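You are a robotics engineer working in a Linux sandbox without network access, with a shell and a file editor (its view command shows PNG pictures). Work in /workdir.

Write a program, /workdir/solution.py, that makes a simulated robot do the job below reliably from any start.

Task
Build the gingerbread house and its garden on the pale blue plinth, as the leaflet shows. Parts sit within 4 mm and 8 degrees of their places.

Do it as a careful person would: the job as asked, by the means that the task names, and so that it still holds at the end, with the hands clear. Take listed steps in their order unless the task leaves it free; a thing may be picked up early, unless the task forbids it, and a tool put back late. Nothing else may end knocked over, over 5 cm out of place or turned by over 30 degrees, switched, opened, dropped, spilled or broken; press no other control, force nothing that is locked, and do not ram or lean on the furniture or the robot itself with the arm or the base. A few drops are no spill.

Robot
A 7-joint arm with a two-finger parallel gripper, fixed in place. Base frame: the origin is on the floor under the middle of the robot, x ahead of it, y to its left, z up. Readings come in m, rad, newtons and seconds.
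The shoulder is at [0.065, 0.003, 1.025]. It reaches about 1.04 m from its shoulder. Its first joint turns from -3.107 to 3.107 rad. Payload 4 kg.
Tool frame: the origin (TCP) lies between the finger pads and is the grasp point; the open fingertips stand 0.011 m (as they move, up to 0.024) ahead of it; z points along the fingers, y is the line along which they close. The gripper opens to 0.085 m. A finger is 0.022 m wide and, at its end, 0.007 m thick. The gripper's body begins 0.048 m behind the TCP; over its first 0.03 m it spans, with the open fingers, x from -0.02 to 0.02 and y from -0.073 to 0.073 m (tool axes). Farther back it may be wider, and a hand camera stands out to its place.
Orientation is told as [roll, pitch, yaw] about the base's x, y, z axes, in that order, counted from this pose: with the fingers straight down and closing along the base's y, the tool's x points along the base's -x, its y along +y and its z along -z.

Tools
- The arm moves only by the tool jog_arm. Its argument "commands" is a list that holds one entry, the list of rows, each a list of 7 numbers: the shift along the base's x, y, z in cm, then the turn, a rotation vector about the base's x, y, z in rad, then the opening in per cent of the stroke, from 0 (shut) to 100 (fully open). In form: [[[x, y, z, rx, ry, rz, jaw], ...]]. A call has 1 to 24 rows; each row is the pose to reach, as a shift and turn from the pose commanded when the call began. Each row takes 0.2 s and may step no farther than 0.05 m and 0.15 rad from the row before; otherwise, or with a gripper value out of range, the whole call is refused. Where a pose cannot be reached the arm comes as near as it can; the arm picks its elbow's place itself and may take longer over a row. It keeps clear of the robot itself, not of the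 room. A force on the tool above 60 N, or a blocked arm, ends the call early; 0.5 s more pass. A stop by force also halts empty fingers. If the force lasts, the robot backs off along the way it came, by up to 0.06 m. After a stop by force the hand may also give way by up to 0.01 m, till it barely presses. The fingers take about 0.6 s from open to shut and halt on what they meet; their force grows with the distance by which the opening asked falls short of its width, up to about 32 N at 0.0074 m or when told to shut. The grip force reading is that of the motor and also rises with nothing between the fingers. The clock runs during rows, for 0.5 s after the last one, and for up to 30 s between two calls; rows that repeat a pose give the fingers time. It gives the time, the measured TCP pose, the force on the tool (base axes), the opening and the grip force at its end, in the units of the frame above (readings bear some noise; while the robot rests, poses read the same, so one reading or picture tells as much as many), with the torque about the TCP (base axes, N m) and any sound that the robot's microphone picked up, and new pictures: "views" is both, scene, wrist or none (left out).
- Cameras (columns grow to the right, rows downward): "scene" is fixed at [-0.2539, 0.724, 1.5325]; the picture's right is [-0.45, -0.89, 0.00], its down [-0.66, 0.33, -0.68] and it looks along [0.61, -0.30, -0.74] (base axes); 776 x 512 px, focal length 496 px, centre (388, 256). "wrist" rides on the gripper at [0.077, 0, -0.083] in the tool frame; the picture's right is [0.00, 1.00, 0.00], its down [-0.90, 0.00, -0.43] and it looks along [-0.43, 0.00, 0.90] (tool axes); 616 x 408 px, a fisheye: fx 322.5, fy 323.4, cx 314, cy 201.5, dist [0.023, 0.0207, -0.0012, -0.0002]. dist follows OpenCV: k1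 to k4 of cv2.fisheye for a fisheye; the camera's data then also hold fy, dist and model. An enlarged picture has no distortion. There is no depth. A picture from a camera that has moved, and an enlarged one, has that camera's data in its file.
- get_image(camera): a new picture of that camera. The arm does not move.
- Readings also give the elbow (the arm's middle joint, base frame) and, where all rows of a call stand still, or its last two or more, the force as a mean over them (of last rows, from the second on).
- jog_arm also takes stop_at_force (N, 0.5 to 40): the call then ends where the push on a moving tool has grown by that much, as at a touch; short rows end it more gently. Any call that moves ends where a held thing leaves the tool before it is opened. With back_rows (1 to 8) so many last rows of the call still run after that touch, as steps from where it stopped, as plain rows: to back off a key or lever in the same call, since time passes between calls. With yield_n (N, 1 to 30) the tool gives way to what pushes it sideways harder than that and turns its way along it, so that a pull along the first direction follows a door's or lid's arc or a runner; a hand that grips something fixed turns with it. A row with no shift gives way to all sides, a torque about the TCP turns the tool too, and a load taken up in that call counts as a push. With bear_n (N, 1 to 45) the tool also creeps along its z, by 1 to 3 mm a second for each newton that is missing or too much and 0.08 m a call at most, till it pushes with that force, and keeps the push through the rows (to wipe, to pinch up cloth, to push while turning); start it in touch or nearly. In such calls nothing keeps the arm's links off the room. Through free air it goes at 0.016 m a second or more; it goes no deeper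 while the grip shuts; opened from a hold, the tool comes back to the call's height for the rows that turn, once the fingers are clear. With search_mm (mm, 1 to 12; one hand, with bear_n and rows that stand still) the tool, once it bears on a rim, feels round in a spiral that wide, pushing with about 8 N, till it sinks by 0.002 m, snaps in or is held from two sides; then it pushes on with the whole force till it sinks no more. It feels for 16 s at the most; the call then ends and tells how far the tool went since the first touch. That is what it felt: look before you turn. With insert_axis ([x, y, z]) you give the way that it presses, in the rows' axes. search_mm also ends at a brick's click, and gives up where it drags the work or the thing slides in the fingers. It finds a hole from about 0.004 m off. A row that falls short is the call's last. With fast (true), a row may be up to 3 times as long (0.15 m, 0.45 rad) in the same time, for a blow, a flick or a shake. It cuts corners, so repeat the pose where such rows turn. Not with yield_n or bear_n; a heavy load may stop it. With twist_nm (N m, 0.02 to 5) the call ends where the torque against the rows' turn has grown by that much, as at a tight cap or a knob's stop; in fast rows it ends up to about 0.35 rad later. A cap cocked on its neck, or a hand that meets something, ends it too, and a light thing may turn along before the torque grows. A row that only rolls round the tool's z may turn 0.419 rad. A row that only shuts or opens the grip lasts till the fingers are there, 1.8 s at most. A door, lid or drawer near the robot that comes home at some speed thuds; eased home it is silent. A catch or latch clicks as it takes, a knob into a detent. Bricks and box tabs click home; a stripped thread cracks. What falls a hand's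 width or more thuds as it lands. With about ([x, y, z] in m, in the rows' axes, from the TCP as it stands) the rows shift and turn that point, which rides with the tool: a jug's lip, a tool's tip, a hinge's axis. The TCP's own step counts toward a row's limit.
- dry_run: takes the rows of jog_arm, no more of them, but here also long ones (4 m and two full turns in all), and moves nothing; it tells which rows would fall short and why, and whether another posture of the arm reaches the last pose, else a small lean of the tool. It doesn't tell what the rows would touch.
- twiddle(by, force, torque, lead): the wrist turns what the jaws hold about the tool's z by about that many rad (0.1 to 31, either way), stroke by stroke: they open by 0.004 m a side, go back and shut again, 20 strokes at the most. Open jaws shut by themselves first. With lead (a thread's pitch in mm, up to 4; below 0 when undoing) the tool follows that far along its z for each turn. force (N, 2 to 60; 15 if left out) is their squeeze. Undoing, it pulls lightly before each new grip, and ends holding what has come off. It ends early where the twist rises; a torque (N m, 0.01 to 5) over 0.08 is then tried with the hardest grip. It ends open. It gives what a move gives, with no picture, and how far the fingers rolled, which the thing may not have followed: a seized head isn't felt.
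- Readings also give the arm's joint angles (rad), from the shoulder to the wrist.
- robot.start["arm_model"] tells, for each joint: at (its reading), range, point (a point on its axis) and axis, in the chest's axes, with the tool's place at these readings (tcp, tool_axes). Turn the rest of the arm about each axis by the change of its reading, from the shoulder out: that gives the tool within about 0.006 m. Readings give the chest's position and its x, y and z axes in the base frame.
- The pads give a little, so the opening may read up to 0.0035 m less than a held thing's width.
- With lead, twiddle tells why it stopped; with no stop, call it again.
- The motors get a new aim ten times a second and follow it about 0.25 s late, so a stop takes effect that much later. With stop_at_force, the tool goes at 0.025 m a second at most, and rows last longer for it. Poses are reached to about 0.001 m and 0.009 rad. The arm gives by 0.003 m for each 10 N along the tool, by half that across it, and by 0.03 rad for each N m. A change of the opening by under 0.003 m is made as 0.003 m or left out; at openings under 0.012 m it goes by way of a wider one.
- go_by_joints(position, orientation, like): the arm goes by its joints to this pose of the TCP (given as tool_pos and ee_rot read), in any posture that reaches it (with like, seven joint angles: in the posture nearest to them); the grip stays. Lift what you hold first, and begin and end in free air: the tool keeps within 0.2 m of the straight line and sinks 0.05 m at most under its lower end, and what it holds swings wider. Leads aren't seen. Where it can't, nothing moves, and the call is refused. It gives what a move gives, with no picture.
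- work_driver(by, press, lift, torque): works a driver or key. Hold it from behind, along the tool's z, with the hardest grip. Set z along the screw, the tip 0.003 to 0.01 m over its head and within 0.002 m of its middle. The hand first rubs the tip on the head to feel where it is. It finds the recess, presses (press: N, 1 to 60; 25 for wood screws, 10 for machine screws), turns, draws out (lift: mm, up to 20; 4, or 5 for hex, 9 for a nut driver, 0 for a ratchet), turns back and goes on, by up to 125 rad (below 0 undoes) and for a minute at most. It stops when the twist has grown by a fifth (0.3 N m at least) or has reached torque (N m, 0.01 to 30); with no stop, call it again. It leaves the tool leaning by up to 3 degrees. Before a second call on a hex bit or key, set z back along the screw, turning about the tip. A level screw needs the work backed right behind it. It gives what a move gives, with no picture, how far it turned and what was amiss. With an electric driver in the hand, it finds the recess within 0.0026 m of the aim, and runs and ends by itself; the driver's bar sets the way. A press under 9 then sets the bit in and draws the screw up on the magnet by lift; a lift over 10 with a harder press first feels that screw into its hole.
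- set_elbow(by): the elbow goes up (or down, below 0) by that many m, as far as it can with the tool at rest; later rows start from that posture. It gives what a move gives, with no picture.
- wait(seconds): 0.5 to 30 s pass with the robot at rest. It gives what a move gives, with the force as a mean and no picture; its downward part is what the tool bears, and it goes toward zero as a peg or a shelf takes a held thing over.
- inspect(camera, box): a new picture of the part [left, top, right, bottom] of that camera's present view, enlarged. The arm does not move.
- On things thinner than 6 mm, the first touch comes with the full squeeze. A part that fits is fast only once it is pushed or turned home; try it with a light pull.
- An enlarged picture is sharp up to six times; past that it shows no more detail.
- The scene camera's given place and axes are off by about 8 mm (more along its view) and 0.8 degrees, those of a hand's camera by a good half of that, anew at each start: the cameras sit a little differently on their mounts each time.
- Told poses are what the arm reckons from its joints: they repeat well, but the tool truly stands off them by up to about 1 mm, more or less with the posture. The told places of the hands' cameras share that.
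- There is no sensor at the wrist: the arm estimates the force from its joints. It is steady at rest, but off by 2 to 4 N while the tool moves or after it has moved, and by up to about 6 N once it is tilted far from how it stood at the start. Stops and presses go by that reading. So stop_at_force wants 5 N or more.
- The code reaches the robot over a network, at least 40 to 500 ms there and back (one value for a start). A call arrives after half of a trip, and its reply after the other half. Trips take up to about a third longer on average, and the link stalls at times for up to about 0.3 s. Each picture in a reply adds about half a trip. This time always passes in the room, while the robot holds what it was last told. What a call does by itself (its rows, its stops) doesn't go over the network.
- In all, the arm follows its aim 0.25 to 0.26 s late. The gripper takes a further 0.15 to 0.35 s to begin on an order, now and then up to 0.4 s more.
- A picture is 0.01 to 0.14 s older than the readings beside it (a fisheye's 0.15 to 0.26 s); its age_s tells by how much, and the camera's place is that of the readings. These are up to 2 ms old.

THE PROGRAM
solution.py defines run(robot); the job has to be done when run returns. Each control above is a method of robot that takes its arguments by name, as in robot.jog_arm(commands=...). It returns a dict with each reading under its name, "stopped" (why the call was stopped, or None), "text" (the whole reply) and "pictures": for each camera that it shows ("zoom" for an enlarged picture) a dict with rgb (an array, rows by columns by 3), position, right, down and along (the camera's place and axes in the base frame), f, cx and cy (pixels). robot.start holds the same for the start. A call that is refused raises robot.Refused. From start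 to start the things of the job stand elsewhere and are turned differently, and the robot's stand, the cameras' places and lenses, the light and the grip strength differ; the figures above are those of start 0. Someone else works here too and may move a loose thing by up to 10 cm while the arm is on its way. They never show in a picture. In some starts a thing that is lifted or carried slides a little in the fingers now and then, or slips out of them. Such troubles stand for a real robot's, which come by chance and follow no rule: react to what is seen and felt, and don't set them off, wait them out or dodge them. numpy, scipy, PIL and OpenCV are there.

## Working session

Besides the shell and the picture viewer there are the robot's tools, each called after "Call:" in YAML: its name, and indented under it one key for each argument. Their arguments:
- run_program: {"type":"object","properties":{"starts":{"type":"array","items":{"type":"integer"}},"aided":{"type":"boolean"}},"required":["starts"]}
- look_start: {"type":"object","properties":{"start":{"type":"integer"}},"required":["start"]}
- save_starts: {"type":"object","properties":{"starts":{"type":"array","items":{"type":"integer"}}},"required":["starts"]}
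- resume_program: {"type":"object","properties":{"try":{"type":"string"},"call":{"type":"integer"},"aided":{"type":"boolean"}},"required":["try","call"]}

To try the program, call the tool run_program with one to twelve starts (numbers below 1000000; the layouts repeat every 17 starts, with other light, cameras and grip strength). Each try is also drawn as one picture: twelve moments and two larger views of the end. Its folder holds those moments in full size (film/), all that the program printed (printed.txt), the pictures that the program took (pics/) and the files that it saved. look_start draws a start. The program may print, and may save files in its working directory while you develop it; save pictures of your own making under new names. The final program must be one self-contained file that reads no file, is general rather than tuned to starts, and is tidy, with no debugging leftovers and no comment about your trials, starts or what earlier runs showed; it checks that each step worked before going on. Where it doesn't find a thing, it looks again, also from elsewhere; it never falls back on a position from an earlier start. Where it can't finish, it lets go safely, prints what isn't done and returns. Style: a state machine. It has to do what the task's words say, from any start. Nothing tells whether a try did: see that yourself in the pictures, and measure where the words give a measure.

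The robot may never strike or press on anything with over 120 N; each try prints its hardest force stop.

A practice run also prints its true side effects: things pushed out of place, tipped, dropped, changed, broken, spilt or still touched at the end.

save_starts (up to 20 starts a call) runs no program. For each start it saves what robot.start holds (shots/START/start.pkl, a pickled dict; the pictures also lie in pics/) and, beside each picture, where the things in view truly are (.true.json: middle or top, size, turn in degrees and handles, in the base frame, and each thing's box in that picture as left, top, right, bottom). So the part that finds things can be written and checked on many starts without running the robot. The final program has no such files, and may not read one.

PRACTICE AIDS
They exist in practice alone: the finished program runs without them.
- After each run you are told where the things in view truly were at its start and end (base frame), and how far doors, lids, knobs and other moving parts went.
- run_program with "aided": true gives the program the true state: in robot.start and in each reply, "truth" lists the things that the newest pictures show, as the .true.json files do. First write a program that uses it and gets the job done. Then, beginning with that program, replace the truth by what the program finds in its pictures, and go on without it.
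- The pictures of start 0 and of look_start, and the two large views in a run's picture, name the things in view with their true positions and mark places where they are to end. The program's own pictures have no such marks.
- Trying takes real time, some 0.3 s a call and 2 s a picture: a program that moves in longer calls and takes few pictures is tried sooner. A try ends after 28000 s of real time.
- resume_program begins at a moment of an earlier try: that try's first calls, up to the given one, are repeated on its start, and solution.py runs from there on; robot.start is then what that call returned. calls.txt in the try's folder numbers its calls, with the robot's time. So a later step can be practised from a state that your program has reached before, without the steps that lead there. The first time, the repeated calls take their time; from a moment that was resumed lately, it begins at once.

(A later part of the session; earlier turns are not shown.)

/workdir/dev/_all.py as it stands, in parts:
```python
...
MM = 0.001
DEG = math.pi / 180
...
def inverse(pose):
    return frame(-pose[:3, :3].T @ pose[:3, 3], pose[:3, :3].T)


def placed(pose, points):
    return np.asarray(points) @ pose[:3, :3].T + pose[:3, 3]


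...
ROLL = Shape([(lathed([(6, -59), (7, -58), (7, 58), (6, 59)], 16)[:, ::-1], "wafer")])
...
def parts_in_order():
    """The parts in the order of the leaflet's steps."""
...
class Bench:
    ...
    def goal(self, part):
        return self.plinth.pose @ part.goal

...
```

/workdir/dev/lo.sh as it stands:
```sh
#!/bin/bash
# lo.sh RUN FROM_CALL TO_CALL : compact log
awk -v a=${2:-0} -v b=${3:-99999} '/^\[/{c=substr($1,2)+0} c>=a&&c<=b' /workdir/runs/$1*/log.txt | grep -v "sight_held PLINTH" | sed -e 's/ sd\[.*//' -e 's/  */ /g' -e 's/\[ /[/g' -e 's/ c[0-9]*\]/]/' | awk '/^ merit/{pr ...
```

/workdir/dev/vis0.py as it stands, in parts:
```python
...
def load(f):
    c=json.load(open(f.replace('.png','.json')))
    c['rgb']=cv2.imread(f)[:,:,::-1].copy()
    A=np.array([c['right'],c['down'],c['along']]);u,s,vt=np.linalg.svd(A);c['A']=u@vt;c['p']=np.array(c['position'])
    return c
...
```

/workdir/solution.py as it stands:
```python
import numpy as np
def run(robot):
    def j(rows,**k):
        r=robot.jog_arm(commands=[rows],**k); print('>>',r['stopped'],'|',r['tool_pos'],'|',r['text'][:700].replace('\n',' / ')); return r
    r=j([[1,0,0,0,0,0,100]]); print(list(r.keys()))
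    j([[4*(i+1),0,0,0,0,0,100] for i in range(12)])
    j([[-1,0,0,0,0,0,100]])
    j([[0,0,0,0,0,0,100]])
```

```bash
cd /workdir/dev; python lay.py p=wall c=0 2>&1 | cut -c1-110 | awk '/shoulder/{printf "\n%s:",$1;next}{printf " [%s %s %s %s]",$1,$3,$4,$NF=="s"?"":$(NF-1)" "$NF}'; echo; cd ..; bash dev/lo.sh 024_start42 150 215 150 | grep -v "^ fit\| ask" | cut -c1-150;  bash dev/lo.sh 024_start46 300 335 150 | cut -c1-130; bash dev/lo.sh 024_start49 430 455 150 | cut -c1-130
```

```text
0: [right 4.3 g0.9 r3 5s] [left 7.0 g1.8 r3 2s]
1: [right 4.3 g0.9 r3 5s] [left 6.9 g1.8 r3 2s]
2: [right 5.8 g0.9 r3 3s] [left 11.3 g4.2 r3 1s]
3: [right 3.7 g0.0 r3 7s] [left 3.8 g0.0 r3 8s]
4: [right 4.3 g0.9 r3 6s] [left 5.4 g0.9 r3 4s]
5: [right 3.7 g0.2 r3 8s] [left 3.8 g0.2 r3 7s]
6: [right 3.8 g0.0 r3 7s] [left 3.8 g0.2 r3 8s]
7: [right 5.8 g0.9 r3 3s] [left 11.3 g4.2 r3 1s]
8: [right 5.8 g0.9 r3 3s] [left 11.3 g4.2 r3 1s]
9: [right 3.8 g0.0 r3 8s] [left 3.7 g0.0 r3 9s]
10: [right 3.7 g0.0 r3 8s] [left 3.8 g0.2 r3 8s]
11: [right 3.8 g0.0 r3 7s] [left 3.7 g0.2 r3 8s]
12: [right 3.8 g0.2 r3 7s] [left 3.7 g0.2 r3 7s]
13: [right 4.3 g0.9 r3 5s] [left 7.0 g1.8 r3 2s]
14: [right 3.8 g0.2 r3 8s] [left 3.8 g0.2 r3 7s]
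15: [right 3.8 g0.0 r3 8s] [left 3.7 g0.0 r3 9s]
16: [right 4.3 g0.9 r3 6s] [left 5.4 g0.9 r3 4s]

[150 t208] release w6.8 g4.2 F[-1. 1. 5.] off[-0.5 -0.4 0.7][-0.1 0.5 -0.2] done=False
[152 t214] check w15.6 g0.2 F[-2. 1. 0.] off[0. 0. 0.][0. 0. 0.] done=False
[155 t214] choose right wall w15.6 g0.0 F[-2. 1. 0.] off[0.1 -0.6 0.9][-0.7 0.4 0. ] done=True
[155 t214] reach left wall w15.6 g0.0 F[-2. 1. 0.] 
[162 t237] grip w19.6 g0.1 F[0. 1. 3.] plan 2.4 g2.0 pk0.5 z[0. 0.7 -0.7] x[0. 0.7 0.7] -> z[0. 0.7 -0.7] x[0. 0.7 0.7] r2 False
[165 t240] lift w7.2 g4.4 F[-1. -1. 3.] 
[166 t242] carry w6.8 g4.7 F[0. 1. 1.] 
[168 t245] approach w6.8 g5.2 F[-1. 0. 2.] 
[173 t250] align w6.8 g4.7 F[-1. 1. 2.] off[1.1 -0.5 44.5][0.4 -0.1 0.5] done=False
[176 t251] insert w6.8 g4.8 F[-1. 2. 2.] off[0. 0. 17.][0.5 -0.2 0.1] done=False
[185 t259] release w7.2 g4.4 F[1. 2. 6.] off[0.5 -0. 1.6][-0.1 -0.5 -0.1] done=False
[187 t264] choose left wall w15.6 g0.1 F[1. 1. 1.] off[0. 0. 0.][0. 0. 0.] done=False
[187 t264] examine left wall w15.6 g0.1 F[1. 1. 1.] 
[196 t278] reach left wall w15.6 g0.1 F[0. -0. 1.] 
[201 t294] grip w19.6 g0.1 F[-0. -0. 2.] plan 4.5 g0.2 pk0.0 z[0. 0.2 -1. ] x[0. 1. 0.2] -> z[0.2 -0. -1. ] x[1. -0. 0.2] r3 True
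[204 t297] lift w6.8 g5.0 F[0. 1. 2.] 
[205 t299] carry w6.8 g5.1 F[1. 0. 0.] 
[208 t305] approach w6.8 g4.6 F[0. 1. 2.] 
[215 t313] align w6.8 g4.4 F[-1. 1. 1.] off[-1.7 -0.7 74.2][-0.8 0. 24.8] done=False

[300 t525] align w11.5 g3.3 F[1. 0. 0.] off[-0.6 0.1 32.9][-0.3 0.1 0.9] done=False
 fit81 sight_held ROLL m0.31 d[0.3 -1.1 0.9][-0.4 -1.2 -1. ]
[304 t526] insert w11.5 g2.9 F[1. 1. 0.] off[-0.2 -0.7 10.4][-0.7 -1.2 -0.9] done=False
 fit83 sight_held ROLL m0.34 d[-0.3 -0.5 -0.1][-0.2 -2. -0.1]
[310 t534] release w11.5 g3.1 F[0. 1. 2.] off[-0.3 -0.5 1.2][0.1 -2. -0.2] done=False
[312 t540] check w22.4 g0.1 F[1. 0. -2.] off[0. 0. 0.][0. 0. 0.] done=False
 fit84 confirm ROLL m0.71 d[2.3 -0.6 2.4][0.3 -0.3 -0. ]
[315 t542] choose ridge roll w22.4 g0.1 F[1. -0. -2.] off[2.3 -0.6 2.4][0.3 -0.3 -0. ] done=False
[315 t542] examine ridge roll w22.4 g0.1 F[1. -0. -2.] 
 fit85 examine ROLL m0.73 d[-0.1 0.3 0.8][2.3 1. 0. ]
[324 t559] reach ridge roll w22.4 g0.0 F[1. -1. -1.] 
 fit86 sight_part ROLL m0.70 d[0.7 -0.3 -0.3][-0. -0.5 -0. ]
[330 t577] grip w26.2 g0.1 F[1. -1. -1.] plan 2.6 g0.3 pk0.1 z[0. 0. -1.] x[-1. -0. -0.] -> z[0. 0. -1.] x[-1. 0. 0.] r2 True
 fit87 sight_part ROLL m0.56 d[-0.6 0. -0.3][-0. -0.7 -0. ]
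 ask 10.5 -> 10.9/1.5
 ask 10.5 -> 11.5/2.3
[335 t585] lift w11.5 g2.3 F[1. -1. -1.] 

[438 t590] release w6.7 g2.5 F[2. 2. 5.] off[0.7 0.1 0.3][-0.7 -0.9 -0.3] done=False
[440 t596] check w16.0 g0.1 F[2. 2. 1.] off[0. 0. 0.][0. 0. 0.] done=False
 fit118 confirm DARK_TREE m0.60 d[-2.6 0.7 -2.8][-0.8 -0.4 -0.4]
[443 t596] choose left dark tree half w16.0 g0.1 F[2. 3. 1.] off[-2.6 0.7 -2.8][-0.8 -0.4 -0.4] done=False
[443 t596] examine left dark tree half w16.0 g0.1 F[2. 3. 1.] 
 fit119 examine DARK_TREE m0.57 d[2.8 1.1 1.6][0.9 0.4 2.1]
 at_rest left dark tree half m0.05 [47. 108. 5.] up[0. 1. -0.] x[-1. 0.1 0. ]
 seated left dark tree half m0.58 [42. 106. 17.] up[0. 0. 1.] x[0. -1. 0.]
[450 t606] choose left dark tree half w16.0 g0.1 F[4. 1. 2.] off[0.2 1.8 -1.2][0.1 -0. 1.7] done=True
[450 t606] reach left light tree half w16.0 g0.1 F[4. 1. 2.] 
 fit120 sight_part LIGHT_TREE m0.78 d[-1.9 -0.9 0.2][0.1 -0.4 -0.2]
```

```bash
cd /workdir/dev; cat > t34.py <<'E'
from rl import *
P=parts_in_order();D=collections.defaultdict(list)
for d in sorted(sum([glob.glob(f'/workdir/runs/{a}*') for a in sys.argv[1:]],[])):
    S=pickle.load(open(d+'/log.pkl','rb'))['snaps'][-1]
    if not all(q[1] for q in S['parts']): continue
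    for p,(pose,_) in zip(P,S['parts']):
        K=inverse(S['kit'])@pose;ax=0 if p.shape is ROLL else 2
        D[p.name].append([*((placed(K,p.shape.middle)-placed(p.goal,p.shape.middle))/MM),math.acos(min(1,abs(K[:3,ax]@p.goal[:3,ax])))/DEG])
for n,v in D.items():
    v=np.array(v);print(f'{n[:18]:18}',v[:,:3].mean(0).round(1),v[:,:3].std(0).round(1),'max',np.linalg.norm(v[:,:3],axis=1).max().round(1),'ang',v[:,3].max().round(1))
E
python t34.py 023 024; grep -il "roll" ../shots/*/pics/*.true.json | wc -l; cat ../start0/pics/*.json | tr -d ' \n' | cut -c1-300
```

```text
door gable         [ 0.1 -0.2  0.7] [0.4 0.7 0.8] max 2.1 ang 0.5
window gable       [0.  0.2 1. ] [0.4 0.6 0.8] max 2.3 ang 0.4
right wall         [-0.3 -0.   0.8] [0.3 0.3 0.3] max 1.7 ang 0.8
left wall          [0.1 0.3 0.7] [0.5 0.7 0.5] max 2.1 ang 5.0
left roof panel    [0.3 0.2 0.5] [0.3 0.3 0.2] max 1.1 ang 0.5
right roof panel   [0.1 0.5 0.6] [0.4 0.2 0.2] max 1.5 ang 0.6
ridge roll         [0.1 0.2 1.5] [0.5 0.3 0.4] max 2.1 ang 0.5
chimney            [0.3 0.3 1.2] [0.4 0.2 0.2] max 1.7 ang 1.3
right dark tree ha [-0.2  0.2  0.1] [0.2 0.4 0.6] max 1.7 ang 0.9
left dark tree hal [ 0.2  0.3 -0.6] [0.3 0.4 0.7] max 2.4 ang 0.9
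left light tree ha [-0.   0.4 -1.3] [0.2 0.3 0.3] max 2.0 ang 1.3
right light tree h [ 0.1  0.3 -1.5] [0.4 0.3 0.5] max 2.5 ang 0.8
door               [0.8 0.2 0.5] [0.2 0.3 0.5] max 1.4 ang 1.8
figure             [-0.   0.1  0.6] [0.2 0.2 0.3] max 1.4 ang 0.9
orange gumdrop     [0.3 0.2 1.5] [0.2 0.3 0.3] max 1.9 ang 1.5
purple gumdrop     [0.2 0.1 2.2] [0.3 0.3 0.3] max 2.7 ang 1.6
right candy stick  [0.5 0.3 1.1] [0.2 0.4 0.3] max 1.7 ang 0.7
left candy stick   [0.2 0.4 1.1] [0.2 0.3 0.2] max 1.6 ang 0.8
right fence        [-0.   0.3  0.5] [0.4 0.4 0.4] max 1.5 ang 4.0
left fence         [0.2 0.2 0.1] [0.7 0.2 0.5] max 1.8 ang 5.6
0
{"position":[-0.2539,0.724,1.5325],"right":[-0.4478,-0.8941,0.0],"down":[-0.6574,0.3292,-0.6778],"along":[0.6061,-0.3035,-0.7352],"f":496.1,"cx":388.0,"cy":256.0,"age_s":0.11}{"position":[0.382,-0.029,1.13],"right":[0.0016,1.0,-0.0012],"down":[0.9025,-0.0009,0.4308],"along":[0.4308,-0.0018,-0.9025],
```

```bash
cd /workdir && ls && ls dev src && wc -l src/*.py && cat dev/mk.py
```

```text
dev
pics
runs
shots
solution.py
src
src_bak1
src_bak2
start0
dev:
_all.py
cols.pkl
ed.py
kits.pkl
lay.py
ld.py
lg.py
lib0.py
lo.sh
loose0.pkl
mk.py
mont.py
rl.py
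sm.sh
t1.py
t10.py
t11.py
t12.py
t13.py
t14.py
t15.py
t16.py
t17.py
t18.py
t19.py
t2.py
t20.py
t21.py
t22.py
t23.py
t24.py
t25.py
t26.py
t27.py
t28.py
t29.py
t3.py
t30.py
t31.py
t32.py
t33.py
t34.py
t4.py
t5.py
t6.py
t7.py
t8.py
t9.py
vis0.py
x_grip.py
x_look.py
x_roll.py
x_survey.py
z_dev.py

src:
a_geometry.py
b_kit.py
c_vision.py
e_arm.py
f_parts.py
h_plan.py
i_builder.py
  268 src/a_geometry.py
  110 src/b_kit.py
  326 src/c_vision.py
  218 src/e_arm.py
  238 src/f_parts.py
  217 src/h_plan.py
  489 src/i_builder.py
 1866 total
"""mk.py [stop=N] [resume=RUNDIR:K] [final]"""
import sys,glob,pickle
o=dict(a.split('=') if '=' in a else (a,1) for a in sys.argv[1:])
s=''.join(open(f).read() for f in sorted(glob.glob('/workdir/src/[a-y]_*.py')))
if 'final' not in o:
    s+=open('/workdir/dev/z_dev.py').read()
    if 'stop' in o: s+=f"STOP_AFTER={o['stop']}\n"
    if 'skip' in o: s+='SKIP=True\n'
    if 'resume' in o:
        d,k=o['resume'].split(':');d=glob.glob(f'/workdir/runs/{d}*')[0];L=pickle.load(open(d+'/log.pkl','rb'))
        S=[x for x in L['snaps'] if sum(q[1] for q in x['parts'])==int(k)][0] if not k.startswith('c') else [x for x in L['snaps'] if x['calls']==int(k[1:])][0]
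        S['start']=L['start'];s+=f"RESUME={pickle.dumps(S).hex()!r}\n";print(d,'call',S['calls'])
    if 'extra' in o: s+=open('/workdir/dev/'+o['extra']).read()
open('/workdir/solution.py','w').write(s);compile(s,'s','exec')
```

```bash
cd /workdir && cat src/b_kit.py src/f_parts.py
```

```text
# ---------------------------------------------------------------------------------------------------- the kit
# The kit's frame lies in the middle of the plinth's top: x to the back, y to the left, z up.
# A plate's own frame lies in the middle of its shoulder line: x along it, y through it, z up.

PLATE = 7.0
TAB_DEPTH = 13.0
MAT_Z, TABLE_Z = -17.0, -23.0
ROOF_SLOPE, RIDGE_Z = 35.0, 92.0
HOUSE_MIDDLE = np.array([30, 0, 0]) * MM


def plate(colour, middle_pieces, side_pieces=(), tab=0, marks=(), side_marks=()):
    """A symmetric plate from the right halves of its middle pieces and from its right-hand pieces."""
    if tab:
        middle_pieces = [*middle_pieces, [(tab, 0), (tab, 1.5 - TAB_DEPTH), (tab - 1.5, -TAB_DEPTH)]]
    outlines = [half + mirrored(half) for half in middle_pieces]
    outlines += [outline for piece in side_pieces for outline in (piece, mirrored(piece))]
    marks = [*marks, *side_marks, *[(mirrored(outline), tint) for outline, tint in side_marks]]
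    faces = [at(y=-PLATE / 2 - 0.7, roll=90), at(y=PLATE / 2 + 0.7, yaw=180, roll=90)]
    return Shape([(slab(outline, PLATE), colour) for outline in outlines],
                 [(face, outline, tint) for face in faces for outline, tint in marks], rounding=0.8)


def gable(marks):
    body = [[(50, 0), (50, 57), (0, RIDGE_Z)]]
    hook = [[(50, 40), (55.7, 45.2), (54.1, 54.1), (50, 57)], [(55.7, 45.2), (64.5, 57.8), (59.3, 61.5), (54.1, 54.1)]]
    return plate("ginger", body, hook, 30, marks, [(stroke((0.6, 86), (46.3, 54), 1.9), "icing")])


def arc(z, radius, first):
    return [(radius * math.cos(a * DEG), z + radius * math.sin(a * DEG)) for a in range(first, 91, 30)]


DOORWAY = [(12, 2)] + arc(29, 12, 0)
DOOR_GABLE = gable([(circle(0, 65.5, 6.6, 12), "red"), (DOORWAY + mirrored(DOORWAY)[-2::-1], "dark")])
WINDOW_GABLE = gable([(circle(0, 65.5, 6.6, 12), "yellow")])
WALL = plate("ginger", [[(42, 0), (42, 54)]], tab=24)
DARK_TREE = plate("fir", [[(27, 0), (14.5, 25)]], [[(3.8, 25), (14.5, 25), (14, 26), (3.8, 26)],
                                                   [(3.8, 26), (21, 26), (8.5, 50), (5.3, 50), (3.8, 46)]], 12)
LIGHT_TREE = plate("lime", [[(21, 26.5), (2, 66)]], [[(5.3, 0), (27, 0), (14, 26.5), (3.8, 26.5), (3.8, 1.5)]])
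FIGURE = plate("ginger", [[(13, 0), (9, 22)], [(9, 22), (9, 34)], [(7, 34), (7, 38)], arc(45, 10, -30)],
               [[(9, 26), (21, 25), (23, 29.5), (21, 34), (9, 34)]], 10)
DOOR = plate("crimson", [[(12, 0)] + arc(28, 12, 0)], tab=8)
FENCE = plate("wafer", [[(27, 0), (27, 16)]],
              [[(x - 4.8, 16), (x + 4.8, 16), (x + 4.8, 22), (x, 27), (x - 4.8, 22)] for x in (7.4, 22.2)], 18,
              [(rectangle(0, 7.5, 50, 1.9), "icing")])
CANDY = Shape([(lathed([(3.8, -13), (5, -11.5), (5, 47), (3.2, 49)], 16), "icing")])
GUMDROP_PROFILE = [(7.8, 0), (9, 1.2), (9, 20.5), (6.6, 26.2), (2.5, 29)]
ORANGE_GUMDROP = Shape([(lathed(GUMDROP_PROFILE), "orange")], spacing=2)
PURPLE_GUMDROP = Shape([(lathed(GUMDROP_PROFILE), "purple")], spacing=2)
PANEL = Shape([(box(59, 31, (0, 6)), "ginger"), (lathed([(9, 6), (9, 17), (6, 20)]), "red")],
              [(at(z=7), circle(x, 0, 4.5, 12), tint)
               for x, tint in ((-42, "fir"), (-22, "yellow"), (22, "yellow"), (42, "fir"))], rounding=0.4)
ROLL = Shape([(lathed([(6, -59), (7, -58), (7, 58), (6, 59)], 16)[:, ::-1], "wafer")])
CHIMNEY_LEG = [(18, 0), (18, 18), (8, 18), (8, 5), (15, 0)]
CHIMNEY = Shape([(box(18, 11, (18, 36)), "chocolate"), (slab(CHIMNEY_LEG, 22), "chocolate"),
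                 (slab(mirrored(CHIMNEY_LEG), 22), "chocolate"), (box(18.5, 11.5, (36, 39)), "icing")],
                rounding=0.4, spacing=2)

SLOTS = [(-16, 0, 7.6, 60.6), (76, 0, 7.6, 60.6), (-40, -18, 16.6, 7.6), (-40, 75, 7.6, 20.6)] + [
    (x, side * y, length, width) for side in (1, -1)
    for x, y, length, width in ((30, 46.5, 48.6, 7.6), (40, 106, 7.6, 24.6), (-86, 75, 7.6, 36.6))]
HOLES = [(-86, 30, 5.35), (-86, -30, 5.35), (-42, -70, 9.5), (-42, -108, 9.5)]
PLINTH = Shape([(box(105, 140, (MAT_Z, 0)), "blue")],
               [(at(), outline, "socket") for outline in
                [rectangle(*slot) for slot in SLOTS] + [circle(*hole, 20) for hole in HOLES]], spacing=3)
LEAFLET_SPACE = Shape([(slab([(0, 0), (170, 290), (300, 290), (300, 0)], 900), "paper")])


def levelled(shape, pose):
    """For a round part that lies on its side, the equivalent pose whose y axis is level."""
    axis = 0 if shape is ROLL else 2
    if shape not in (ROLL, CANDY, ORANGE_GUMDROP, PURPLE_GUMDROP) or abs(pose[2, axis]) > 0.7:
        return pose
    level = unit(np.cross(UP, pose[:3, axis]))
    return frame(pose[:3, 3], turn(turn_between(pose[:3, 1], level)) @ pose[:3, :3])


# ---------------------------------------------------------------------------------------------------- the hand

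def fingertip(opening):
    """How far the fingertips stand ahead of the TCP, in mm, at an opening in mm."""
    return math.sqrt(57.5 ** 2 - (opening / 2 - 5.7) ** 2) - 33.3


@functools.lru_cache(maxsize=None)
def hand(opening, with_wrist=True):
    """The fingers, and the rest of the hand if asked for, in the tool's frame, at an opening in whole mm."""
    def link(outline, half_width):
        return np.array([(x, y, z) for y, z in outline for x in (-half_width, half_width)])

    def bar(start, end, radius, half_width):
        return link(np.vstack([circle(*start, radius, 8), circle(*end, radius, 8)]), half_width)

    half, tip = opening / 2, fingertip(opening)
    crank = 0.8 * (1 - opening / 85) - 0.12
    knuckle = (30.6 + 31.7 * math.cos(crank), -83.5 + 31.7 * math.sin(crank))
    finger = [box(11, (half, half + 7.3), (tip - 38, tip)),
              link([(half + 7, tip - 4), (half + 12, tip - 6), (half + 14, tip - 38), (half + 7, tip - 38)], 9),
              link([(half + 2, tip - 38), (half + 14, tip - 34), (half + 31, tip - 47), (half + 31, tip - 57),
                    (half + 2, tip - 52)], 13.5),
              bar((half + 7.5, tip - 44.5), (13.2, -77.5), 6.5, 19.5),
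              bar((half + 25.5, tip - 51), knuckle, 6.5, 12), bar((30.6, -83.5), knuckle, 7.5, 12.5)]
    fixed = [box(19, 38, (-100, -63)), lathed([(39, -140), (39, -90)], 12), lathed([(47, -330), (43, -135)], 12),
             box((74, 106), 14, (-116, -84)), box((35, 80), 6, (-125, -100)), box((-66, -38), 20, (-135, -80)),
             box((35, 85), 48, (-178, -135))]
    pieces = finger + [piece * [1, -1, 1] for piece in finger] + (fixed if with_wrist else [])
    return Shape([(piece, "dark") for piece in pieces], spacing=4)


# ---------------------------------------------------------------------------------------------------- the parts

# A grip is a width in mm, how many mm short of it the jaws are driven at each try, and the force that then holds.
Grip = collections.namedtuple("Grip", "width shortfalls firm")
Grasp = collections.namedtuple("Grasp", "pose grip cost")
# Twins are turns that leave a part the same, rests the ways it can lie, stages the heights by which it is let down.
Kind = collections.namedtuple("Kind", "shape colour grasps twins rests stages")

# Plates break and gumdrops dent in a hard grip, so the jaws only just close on them.  The wafer roll gives a little.
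PLATE_GRIP = Grip(PLATE, (0.85,) * 5, 2.4)
GUMDROP_GRIP = Grip(18, (1.2, 1.4, 1.4, 1.5, 1.6), 2.2)
CANDY_GRIP = Grip(10, (2.0,) * 3, 2.8)
ROLL_GRIP = Grip(12.5, (2.0,) * 2, 1.8)
KNOB_GRIP = Grip(18, (2.0, 2.5, 3.0), 6.5)
CHIMNEY_FACE_GRIP, CHIMNEY_SIDE_GRIP = (Grip(width, (1.5, 2.0, 2.5), 5.5) for width in (22, 36))
TAB_STAGES = (TAB_DEPTH + 4, TAB_DEPTH - 5, 0)
GUMDROP_DEPTH = 13.0


def grasps(grip, heights, leans=(0,), across=0, offsets=(0,), past=0, cost=0.0):
    """Ways to hold a part with a grip.

    The fingertips reach `past` mm beyond one of the heights, best the first; the tool leans in the plane of its pads.
    """
    return [Grasp(at(yaw=across) @ at(x=offset, z=height, pitch=lean) @ at(yaw=side, roll=180)
                  @ at(z=past - fingertip(grip.width)), grip,
                  cost + min(3.0, (lean / 30) ** 2) + abs(height - heights[0]) / 5 + abs(offset) / 25)
            for height, lean, offset, side in itertools.product(
                heights, sorted({sign * lean for lean in leans for sign in (1, -1)}), offsets, (0, 180))]


def spins(count):
    return [at(yaw=360 * k / count) for k in range(count)]


def plate_kind(shape, colour, heights, twins=1, stages=TAB_STAGES, offsets=(0,)):
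    holds = grasps(PLATE_GRIP, heights, (0, 12, 22, 32, 42), offsets=offsets)
    return Kind(shape, colour, holds, spins(twins), [at(roll=90)], stages)


def gumdrop_kind(shape, colour):
    holds = (grasps(GUMDROP_GRIP, (12,), (0, 12)) + grasps(GUMDROP_GRIP, (14,), (22,))
             + grasps(GUMDROP_GRIP, (10.5,), (35, 48, 56)) + grasps(GUMDROP_GRIP, (12,), (72, 90, 108), past=3))
    return Kind(shape, colour, holds, spins(24), [at(), at(pitch=90)], (GUMDROP_DEPTH + 4, GUMDROP_DEPTH - 6))


WALLS = plate_kind(WALL, "ginger", (29, 35), 2, offsets=(0, 8, -8, 16, -16, 26, -26))
DARK_TREES = plate_kind(DARK_TREE, "fir", (26, 30), 2)
LIGHT_TREES = plate_kind(LIGHT_TREE, "lime", (51.5, 54), 2, (54, 43, 18, 0))
FENCES = plate_kind(FENCE, "wafer", (6, 10), 2)
CANDIES = Kind(CANDY, "icing", grasps(CANDY_GRIP, (24,), (0, 15, 30)) + grasps(CANDY_GRIP, (32,), (64,), past=-0.8),
               spins(24), [at(pitch=90)], TAB_STAGES)
PANELS = Kind(PANEL, "ginger", [grasp for across, cost in ((0, 0), (45, 0.8), (90, 1.2), (135, 0.8))
                                for height, lean in ((7.5, 0), (10, 15), (12.5, 30))
                                for grasp in grasps(KNOB_GRIP, (height,), (lean,), across, cost=cost + lean / 12)],
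              spins(2), [at()], (16, 0))
ROLLS = Kind(ROLL, "wafer", [grasp for heights, lean in (((-3.5, -2), 0), ((-2.5, -1), 12), ((-0.5,), 24), ((1.5,), 36))
                             for grasp in grasps(ROLL_GRIP, heights, (lean,), offsets=(0, 14, -14, 28, -28))],
             [spin @ at(roll=angle) for spin in spins(2) for angle in (0, 11, -11)], [at()], (10, 0))
CHIMNEYS = Kind(CHIMNEY, "chocolate", grasps(CHIMNEY_FACE_GRIP, (20.5, 24), (0, 15, 45))
                + grasps(CHIMNEY_SIDE_GRIP, (20.5, 16), (0, 15, 45), 90, cost=0.3)
                + grasps(CHIMNEY_FACE_GRIP, (25,), (70, 90, 110, 135), past=2)
                + grasps(CHIMNEY_SIDE_GRIP, (20,), (70, 90, 110, 135, 180), 90, past=2),
                spins(2), [at(), at(roll=90), at(pitch=90), at(roll=180)], (23, 0))


def lying(shape, rest, place):
    """The pose of a shape that is turned as `rest` and lies on a level surface, with its middle over a place."""
    middle, lowest = placed(rest, shape.middle), placed(rest, shape.corners)[:, 2].min()
    return shifted(rest, place - [middle[0], middle[1], lowest])


class Part:
    """One part of the house: where the kit offers it, where it belongs on the plinth, and where it is.

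    A finding of it counts from the merit `seen` on; pale parts take on the plinth's blue and never rate high.
    """

    def __init__(self, name, kind, goal, home=None):
        self.name, self.kind, self.shape, self.goal, self.home = name, kind, kind.shape, goal, home
        self.pose, self.held, self.done = None, None, False
        self.seen = 0.09 if self.shape in (FENCE, CANDY) else 0.15
        self.mishaps = []

    @property
    def body(self):
        return Body(self.shape, self.pose)


def parts_in_order():
    """The parts in the order of the leaflet's steps."""
    def racked(x, y):
        return at(x, y, -1, -90)

    def roof(side):
        return at(30, 0, RIDGE_Z, roll=-side * ROOF_SLOPE) @ at(y=side * 33.8)

    return [
        Part("door gable", plate_kind(DOOR_GABLE, "ginger", (63,)), at(-16, 0, 0, -90), racked(55, 235)),
        Part("window gable", plate_kind(WINDOW_GABLE, "ginger", (63,)), at(76, 0, 0, -90), racked(100, 235)),
        Part("right wall", WALLS, at(30, -46.5), racked(55, 360)),
        Part("left wall", WALLS, at(30, 46.5), racked(100, 360)),
        Part("left roof panel", PANELS, roof(1)),
        Part("right roof panel", PANELS, roof(-1)),
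        Part("ridge roll", ROLLS, at(30, 0, 99)),
        Part("chimney", CHIMNEYS, at(62, 0, 89, 90)),
        Part("right dark tree half", DARK_TREES, at(40, -106, 0, -90), racked(10, 285)),
        Part("left dark tree half", DARK_TREES, at(40, 106, 0, -90), racked(10, 370)),
        Part("left light tree half", LIGHT_TREES, at(40, 106), at(-120, -200, MAT_Z, -90)),
        Part("right light tree half", LIGHT_TREES, at(40, -106), at(-120, -285, MAT_Z, -90)),
        Part("door", plate_kind(DOOR, "crimson", (16, 20), 2, offsets=(0, 5, -5)), at(-40, -18), racked(10, 200)),
        Part("figure", plate_kind(FIGURE, "ginger", (28, 33)), at(-40, 75, 0, -90), racked(-35, 200)),
        Part("orange gumdrop", gumdrop_kind(ORANGE_GUMDROP, "orange"), at(-42, -70, -GUMDROP_DEPTH)),
        Part("purple gumdrop", gumdrop_kind(PURPLE_GUMDROP, "purple"), at(-42, -108, -GUMDROP_DEPTH)),
        Part("right candy stick", CANDIES, at(-86, -30), racked(-110, 330)),
        Part("left candy stick", CANDIES, at(-86, 30), racked(-110, 380)),
        Part("right fence", FENCES, at(-86, -75, 0, -90), racked(-35, 285)),
        Part("left fence", FENCES, at(-86, 75, 0, -90), racked(-35, 370))]


# The table, the mat, the rack, the candy sticks' stand, the light trees' stands and the roll's cradle.
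FIXTURES = [Shape([(corners, "wood") for corners in pieces]) for pieces in (
    [box((-400, 500), 900, (-60, TABLE_Z))], [box((-170, 130), 420, (TABLE_Z, MAT_Z))],
    [box((-55, 120), (165, 410), (MAT_Z, -1))], [box((-130, -90), (310, 400), (MAT_Z, -1))],
    [box(x, y, (MAT_Z, z)) + [-120, place, 0] for place in (-200, -285) for x, y, z in ((12, 3.5, 8), (10, 21, -11))],
    [box(2.5, 2.5, (MAT_Z, -12)) + [x, y, 0] for x in (-65, -45) for y in (-195, -275)])]


class Bench:
    """What is known of the kit on the table."""

    def __init__(self, kit):
        self.kit, self.parts = kit, parts_in_order()
        self.plinth = Body(PLINTH, kit)
        self.fixtures = [self.plinth] + [Body(shape, kit) for shape in FIXTURES]
        for part in self.parts:
            part.pose = None if part.home is None else kit @ part.home

    def point(self, x, y, z):
        return placed(self.kit, np.array([x, y, z]) * MM)

    def goal(self, part):
        return self.plinth.pose @ part.goal

    def move_plinth(self, pose):
        """Notes that the plinth has slid to a pose, with all that stands on it."""
        for part in self.parts:
            if part.done:
                part.pose = pose @ inverse(self.plinth.pose) @ part.pose
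        self.plinth.pose = pose

    def part_bodies(self, but=None):
        return [part.body for part in self.parts if part is not but and part.pose is not None]

    def bodies(self, but=None):
        return self.fixtures + self.part_bodies(but)

    def leaflet(self, behind=()):
        """The space that is left to the leaflet, which leans back behind the mat and behind the given points."""
        foot = max([130, *(placed(inverse(self.kit), point)[0] / MM + 12 for point in behind)])
        return Body(LEAFLET_SPACE, self.kit @ at(foot, 0, TABLE_Z))

    def ground(self, point):
        """The point on the plinth, the rack, the mat or the table that lies under or over a point."""
        x, y, _ = placed(inverse(self.kit), point)
        tops = [placed(self.kit, [x, y, body.shape.high[2]]) for body in self.fixtures[:5]]
        solid = [top for top, body in zip(tops, self.fixtures) if body.distance(top[None], MM) < 0.5 * MM]
        return max([placed(self.kit, [x, y, TABLE_Z * MM]), *solid], key=lambda top: top[2])

    def sightings(self, part, views, around=None, count=5):
        """The places where the pictures best agree on a patch of the part's colour, over the table or near a point."""
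        cell, others = 4 * MM, self.part_bodies(part)
        xs, ys = np.arange(-0.25, 0.28, cell), np.arange(-0.64, 0.64, cell)
        if around is not None:
            xs, ys = (np.arange(-0.16, 0.16, cell) + middle for middle in placed(inverse(self.kit), around)[:2])
        plane, votes, voters = self.kit @ at(z=-7), 0.0, 0.5
        for view in views:
            logs, inside = view.flattened(view.logs, plane, xs, ys)
            free = inside * view.flattened(view.free_of(others), plane, xs, ys)[0]
            votes, voters = votes + free * likeness(logs - view.white, part.kind.colour), voters + free
        size, grid = np.sort(part.shape.high - part.shape.low), np.stack(np.meshgrid(xs, ys), -1)
        chart = cv2.GaussianBlur(votes / voters, (0, 0), 0.25 * size[1] / cell)
        for _ in range(count):
            strength, place = chart.max(), grid.reshape(-1, 2)[chart.argmax()]
            if strength < 0.06:
                return
            for _ in range(6):
                patch = np.linalg.norm(grid - place, axis=2) < part.shape.radius + 2 * cell
                place = np.average(grid[patch], 0, np.maximum(chart[patch] - 0.4 * strength, 1e-9))
            chart[patch | (chart == strength)] = 0
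            yield self.ground(placed(plane, [*place, 0]))

    def measure(self, part, pose, views, mm):
        """Measures a part that may lie so many mm from a pose."""
        body = Body(part.shape, pose)
        finding = measure(body, views, self.bodies(part), spread(mm, mm, 2, 3.5, 3.5, 2 * mm), frame(body.middle))
        return finding._replace(pose=self.settled(part.shape, finding.pose))

    def settled(self, shape, pose):
        """A measured pose, brought down onto the surface that the shape lies on, if it lies on one."""
        gap = gaps([Body(shape, pose)], self.fixtures[:5], 5 * MM).min()
        return levelled(shape, shifted(pose, -gap * UP) if abs(gap) < 4.5 * MM else pose)

    def at_rest(self, part, views, place):
        """The best finding of a part near a place, in any of the ways that it can lie."""
        others, shape = self.bodies(part), part.shape
        views = [view for view in views if view.sees(place[None] + 10 * MM * UP, others)[0]]
        views = sorted(views, key=lambda view: np.linalg.norm(view.eye - place) / view.focal[0])[:5]
        steps = np.linspace(-1, 1, 5) * max(7 * MM, 0.2 * shape.radius)
        shifts, starts = np.array(list(itertools.product(steps, steps, [0]))), []
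        for rest in part.kind.rests if views else ():
            poses = [lying(shape, spin @ rest, place) for spin in spins(24)]
            scores = np.array([agreement(Body(shape, pose), views, (), shifts) for pose in poses])
            starts += [shifted(poses[spin], shifts[scores[spin].argmax()]) for spin in np.argsort(-scores.max(1))[:3]]
        return best_of(self.measure(part, start, views, 3.5) for start in starts)

    def seated(self, part, views):
        """The best finding of a part in its place in the kit or in the house."""
        seats = [self.goal(part)] + ([] if part.home is None else [self.kit @ part.home])
        return best_of(self.measure(part, seat, views, 2) for seat in seats)

    def locate(self, part, views, around=None):
        """The best finding of a part that lies loose, anywhere or near a point."""
        return best_of(self.at_rest(part, views, place) for place in self.sightings(part, views, around))

    def sits_right(self, part):
        """Whether a part is well within what the task allows of its place."""
        goal = self.goal(part)
        miss = np.linalg.norm(part.body.middle - placed(goal, part.shape.middle))
        axes = [0] if part.shape is ROLL else [2] if len(part.kind.twins) > 2 else [0, 2]
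        return miss < 3 * MM and all(abs(goal[:3, axis] @ part.pose[:3, axis]) > math.cos(6 * DEG) for axis in axes)

    def covered(self, part):
        """Whether another part rests on this one."""
        later = [other.body for other in self.parts[self.parts.index(part) + 1:] if other.done]
        return (gaps([Body(part.shape, shifted(part.pose, 6 * MM * UP))], later, MM) < -2 * MM).any()
```

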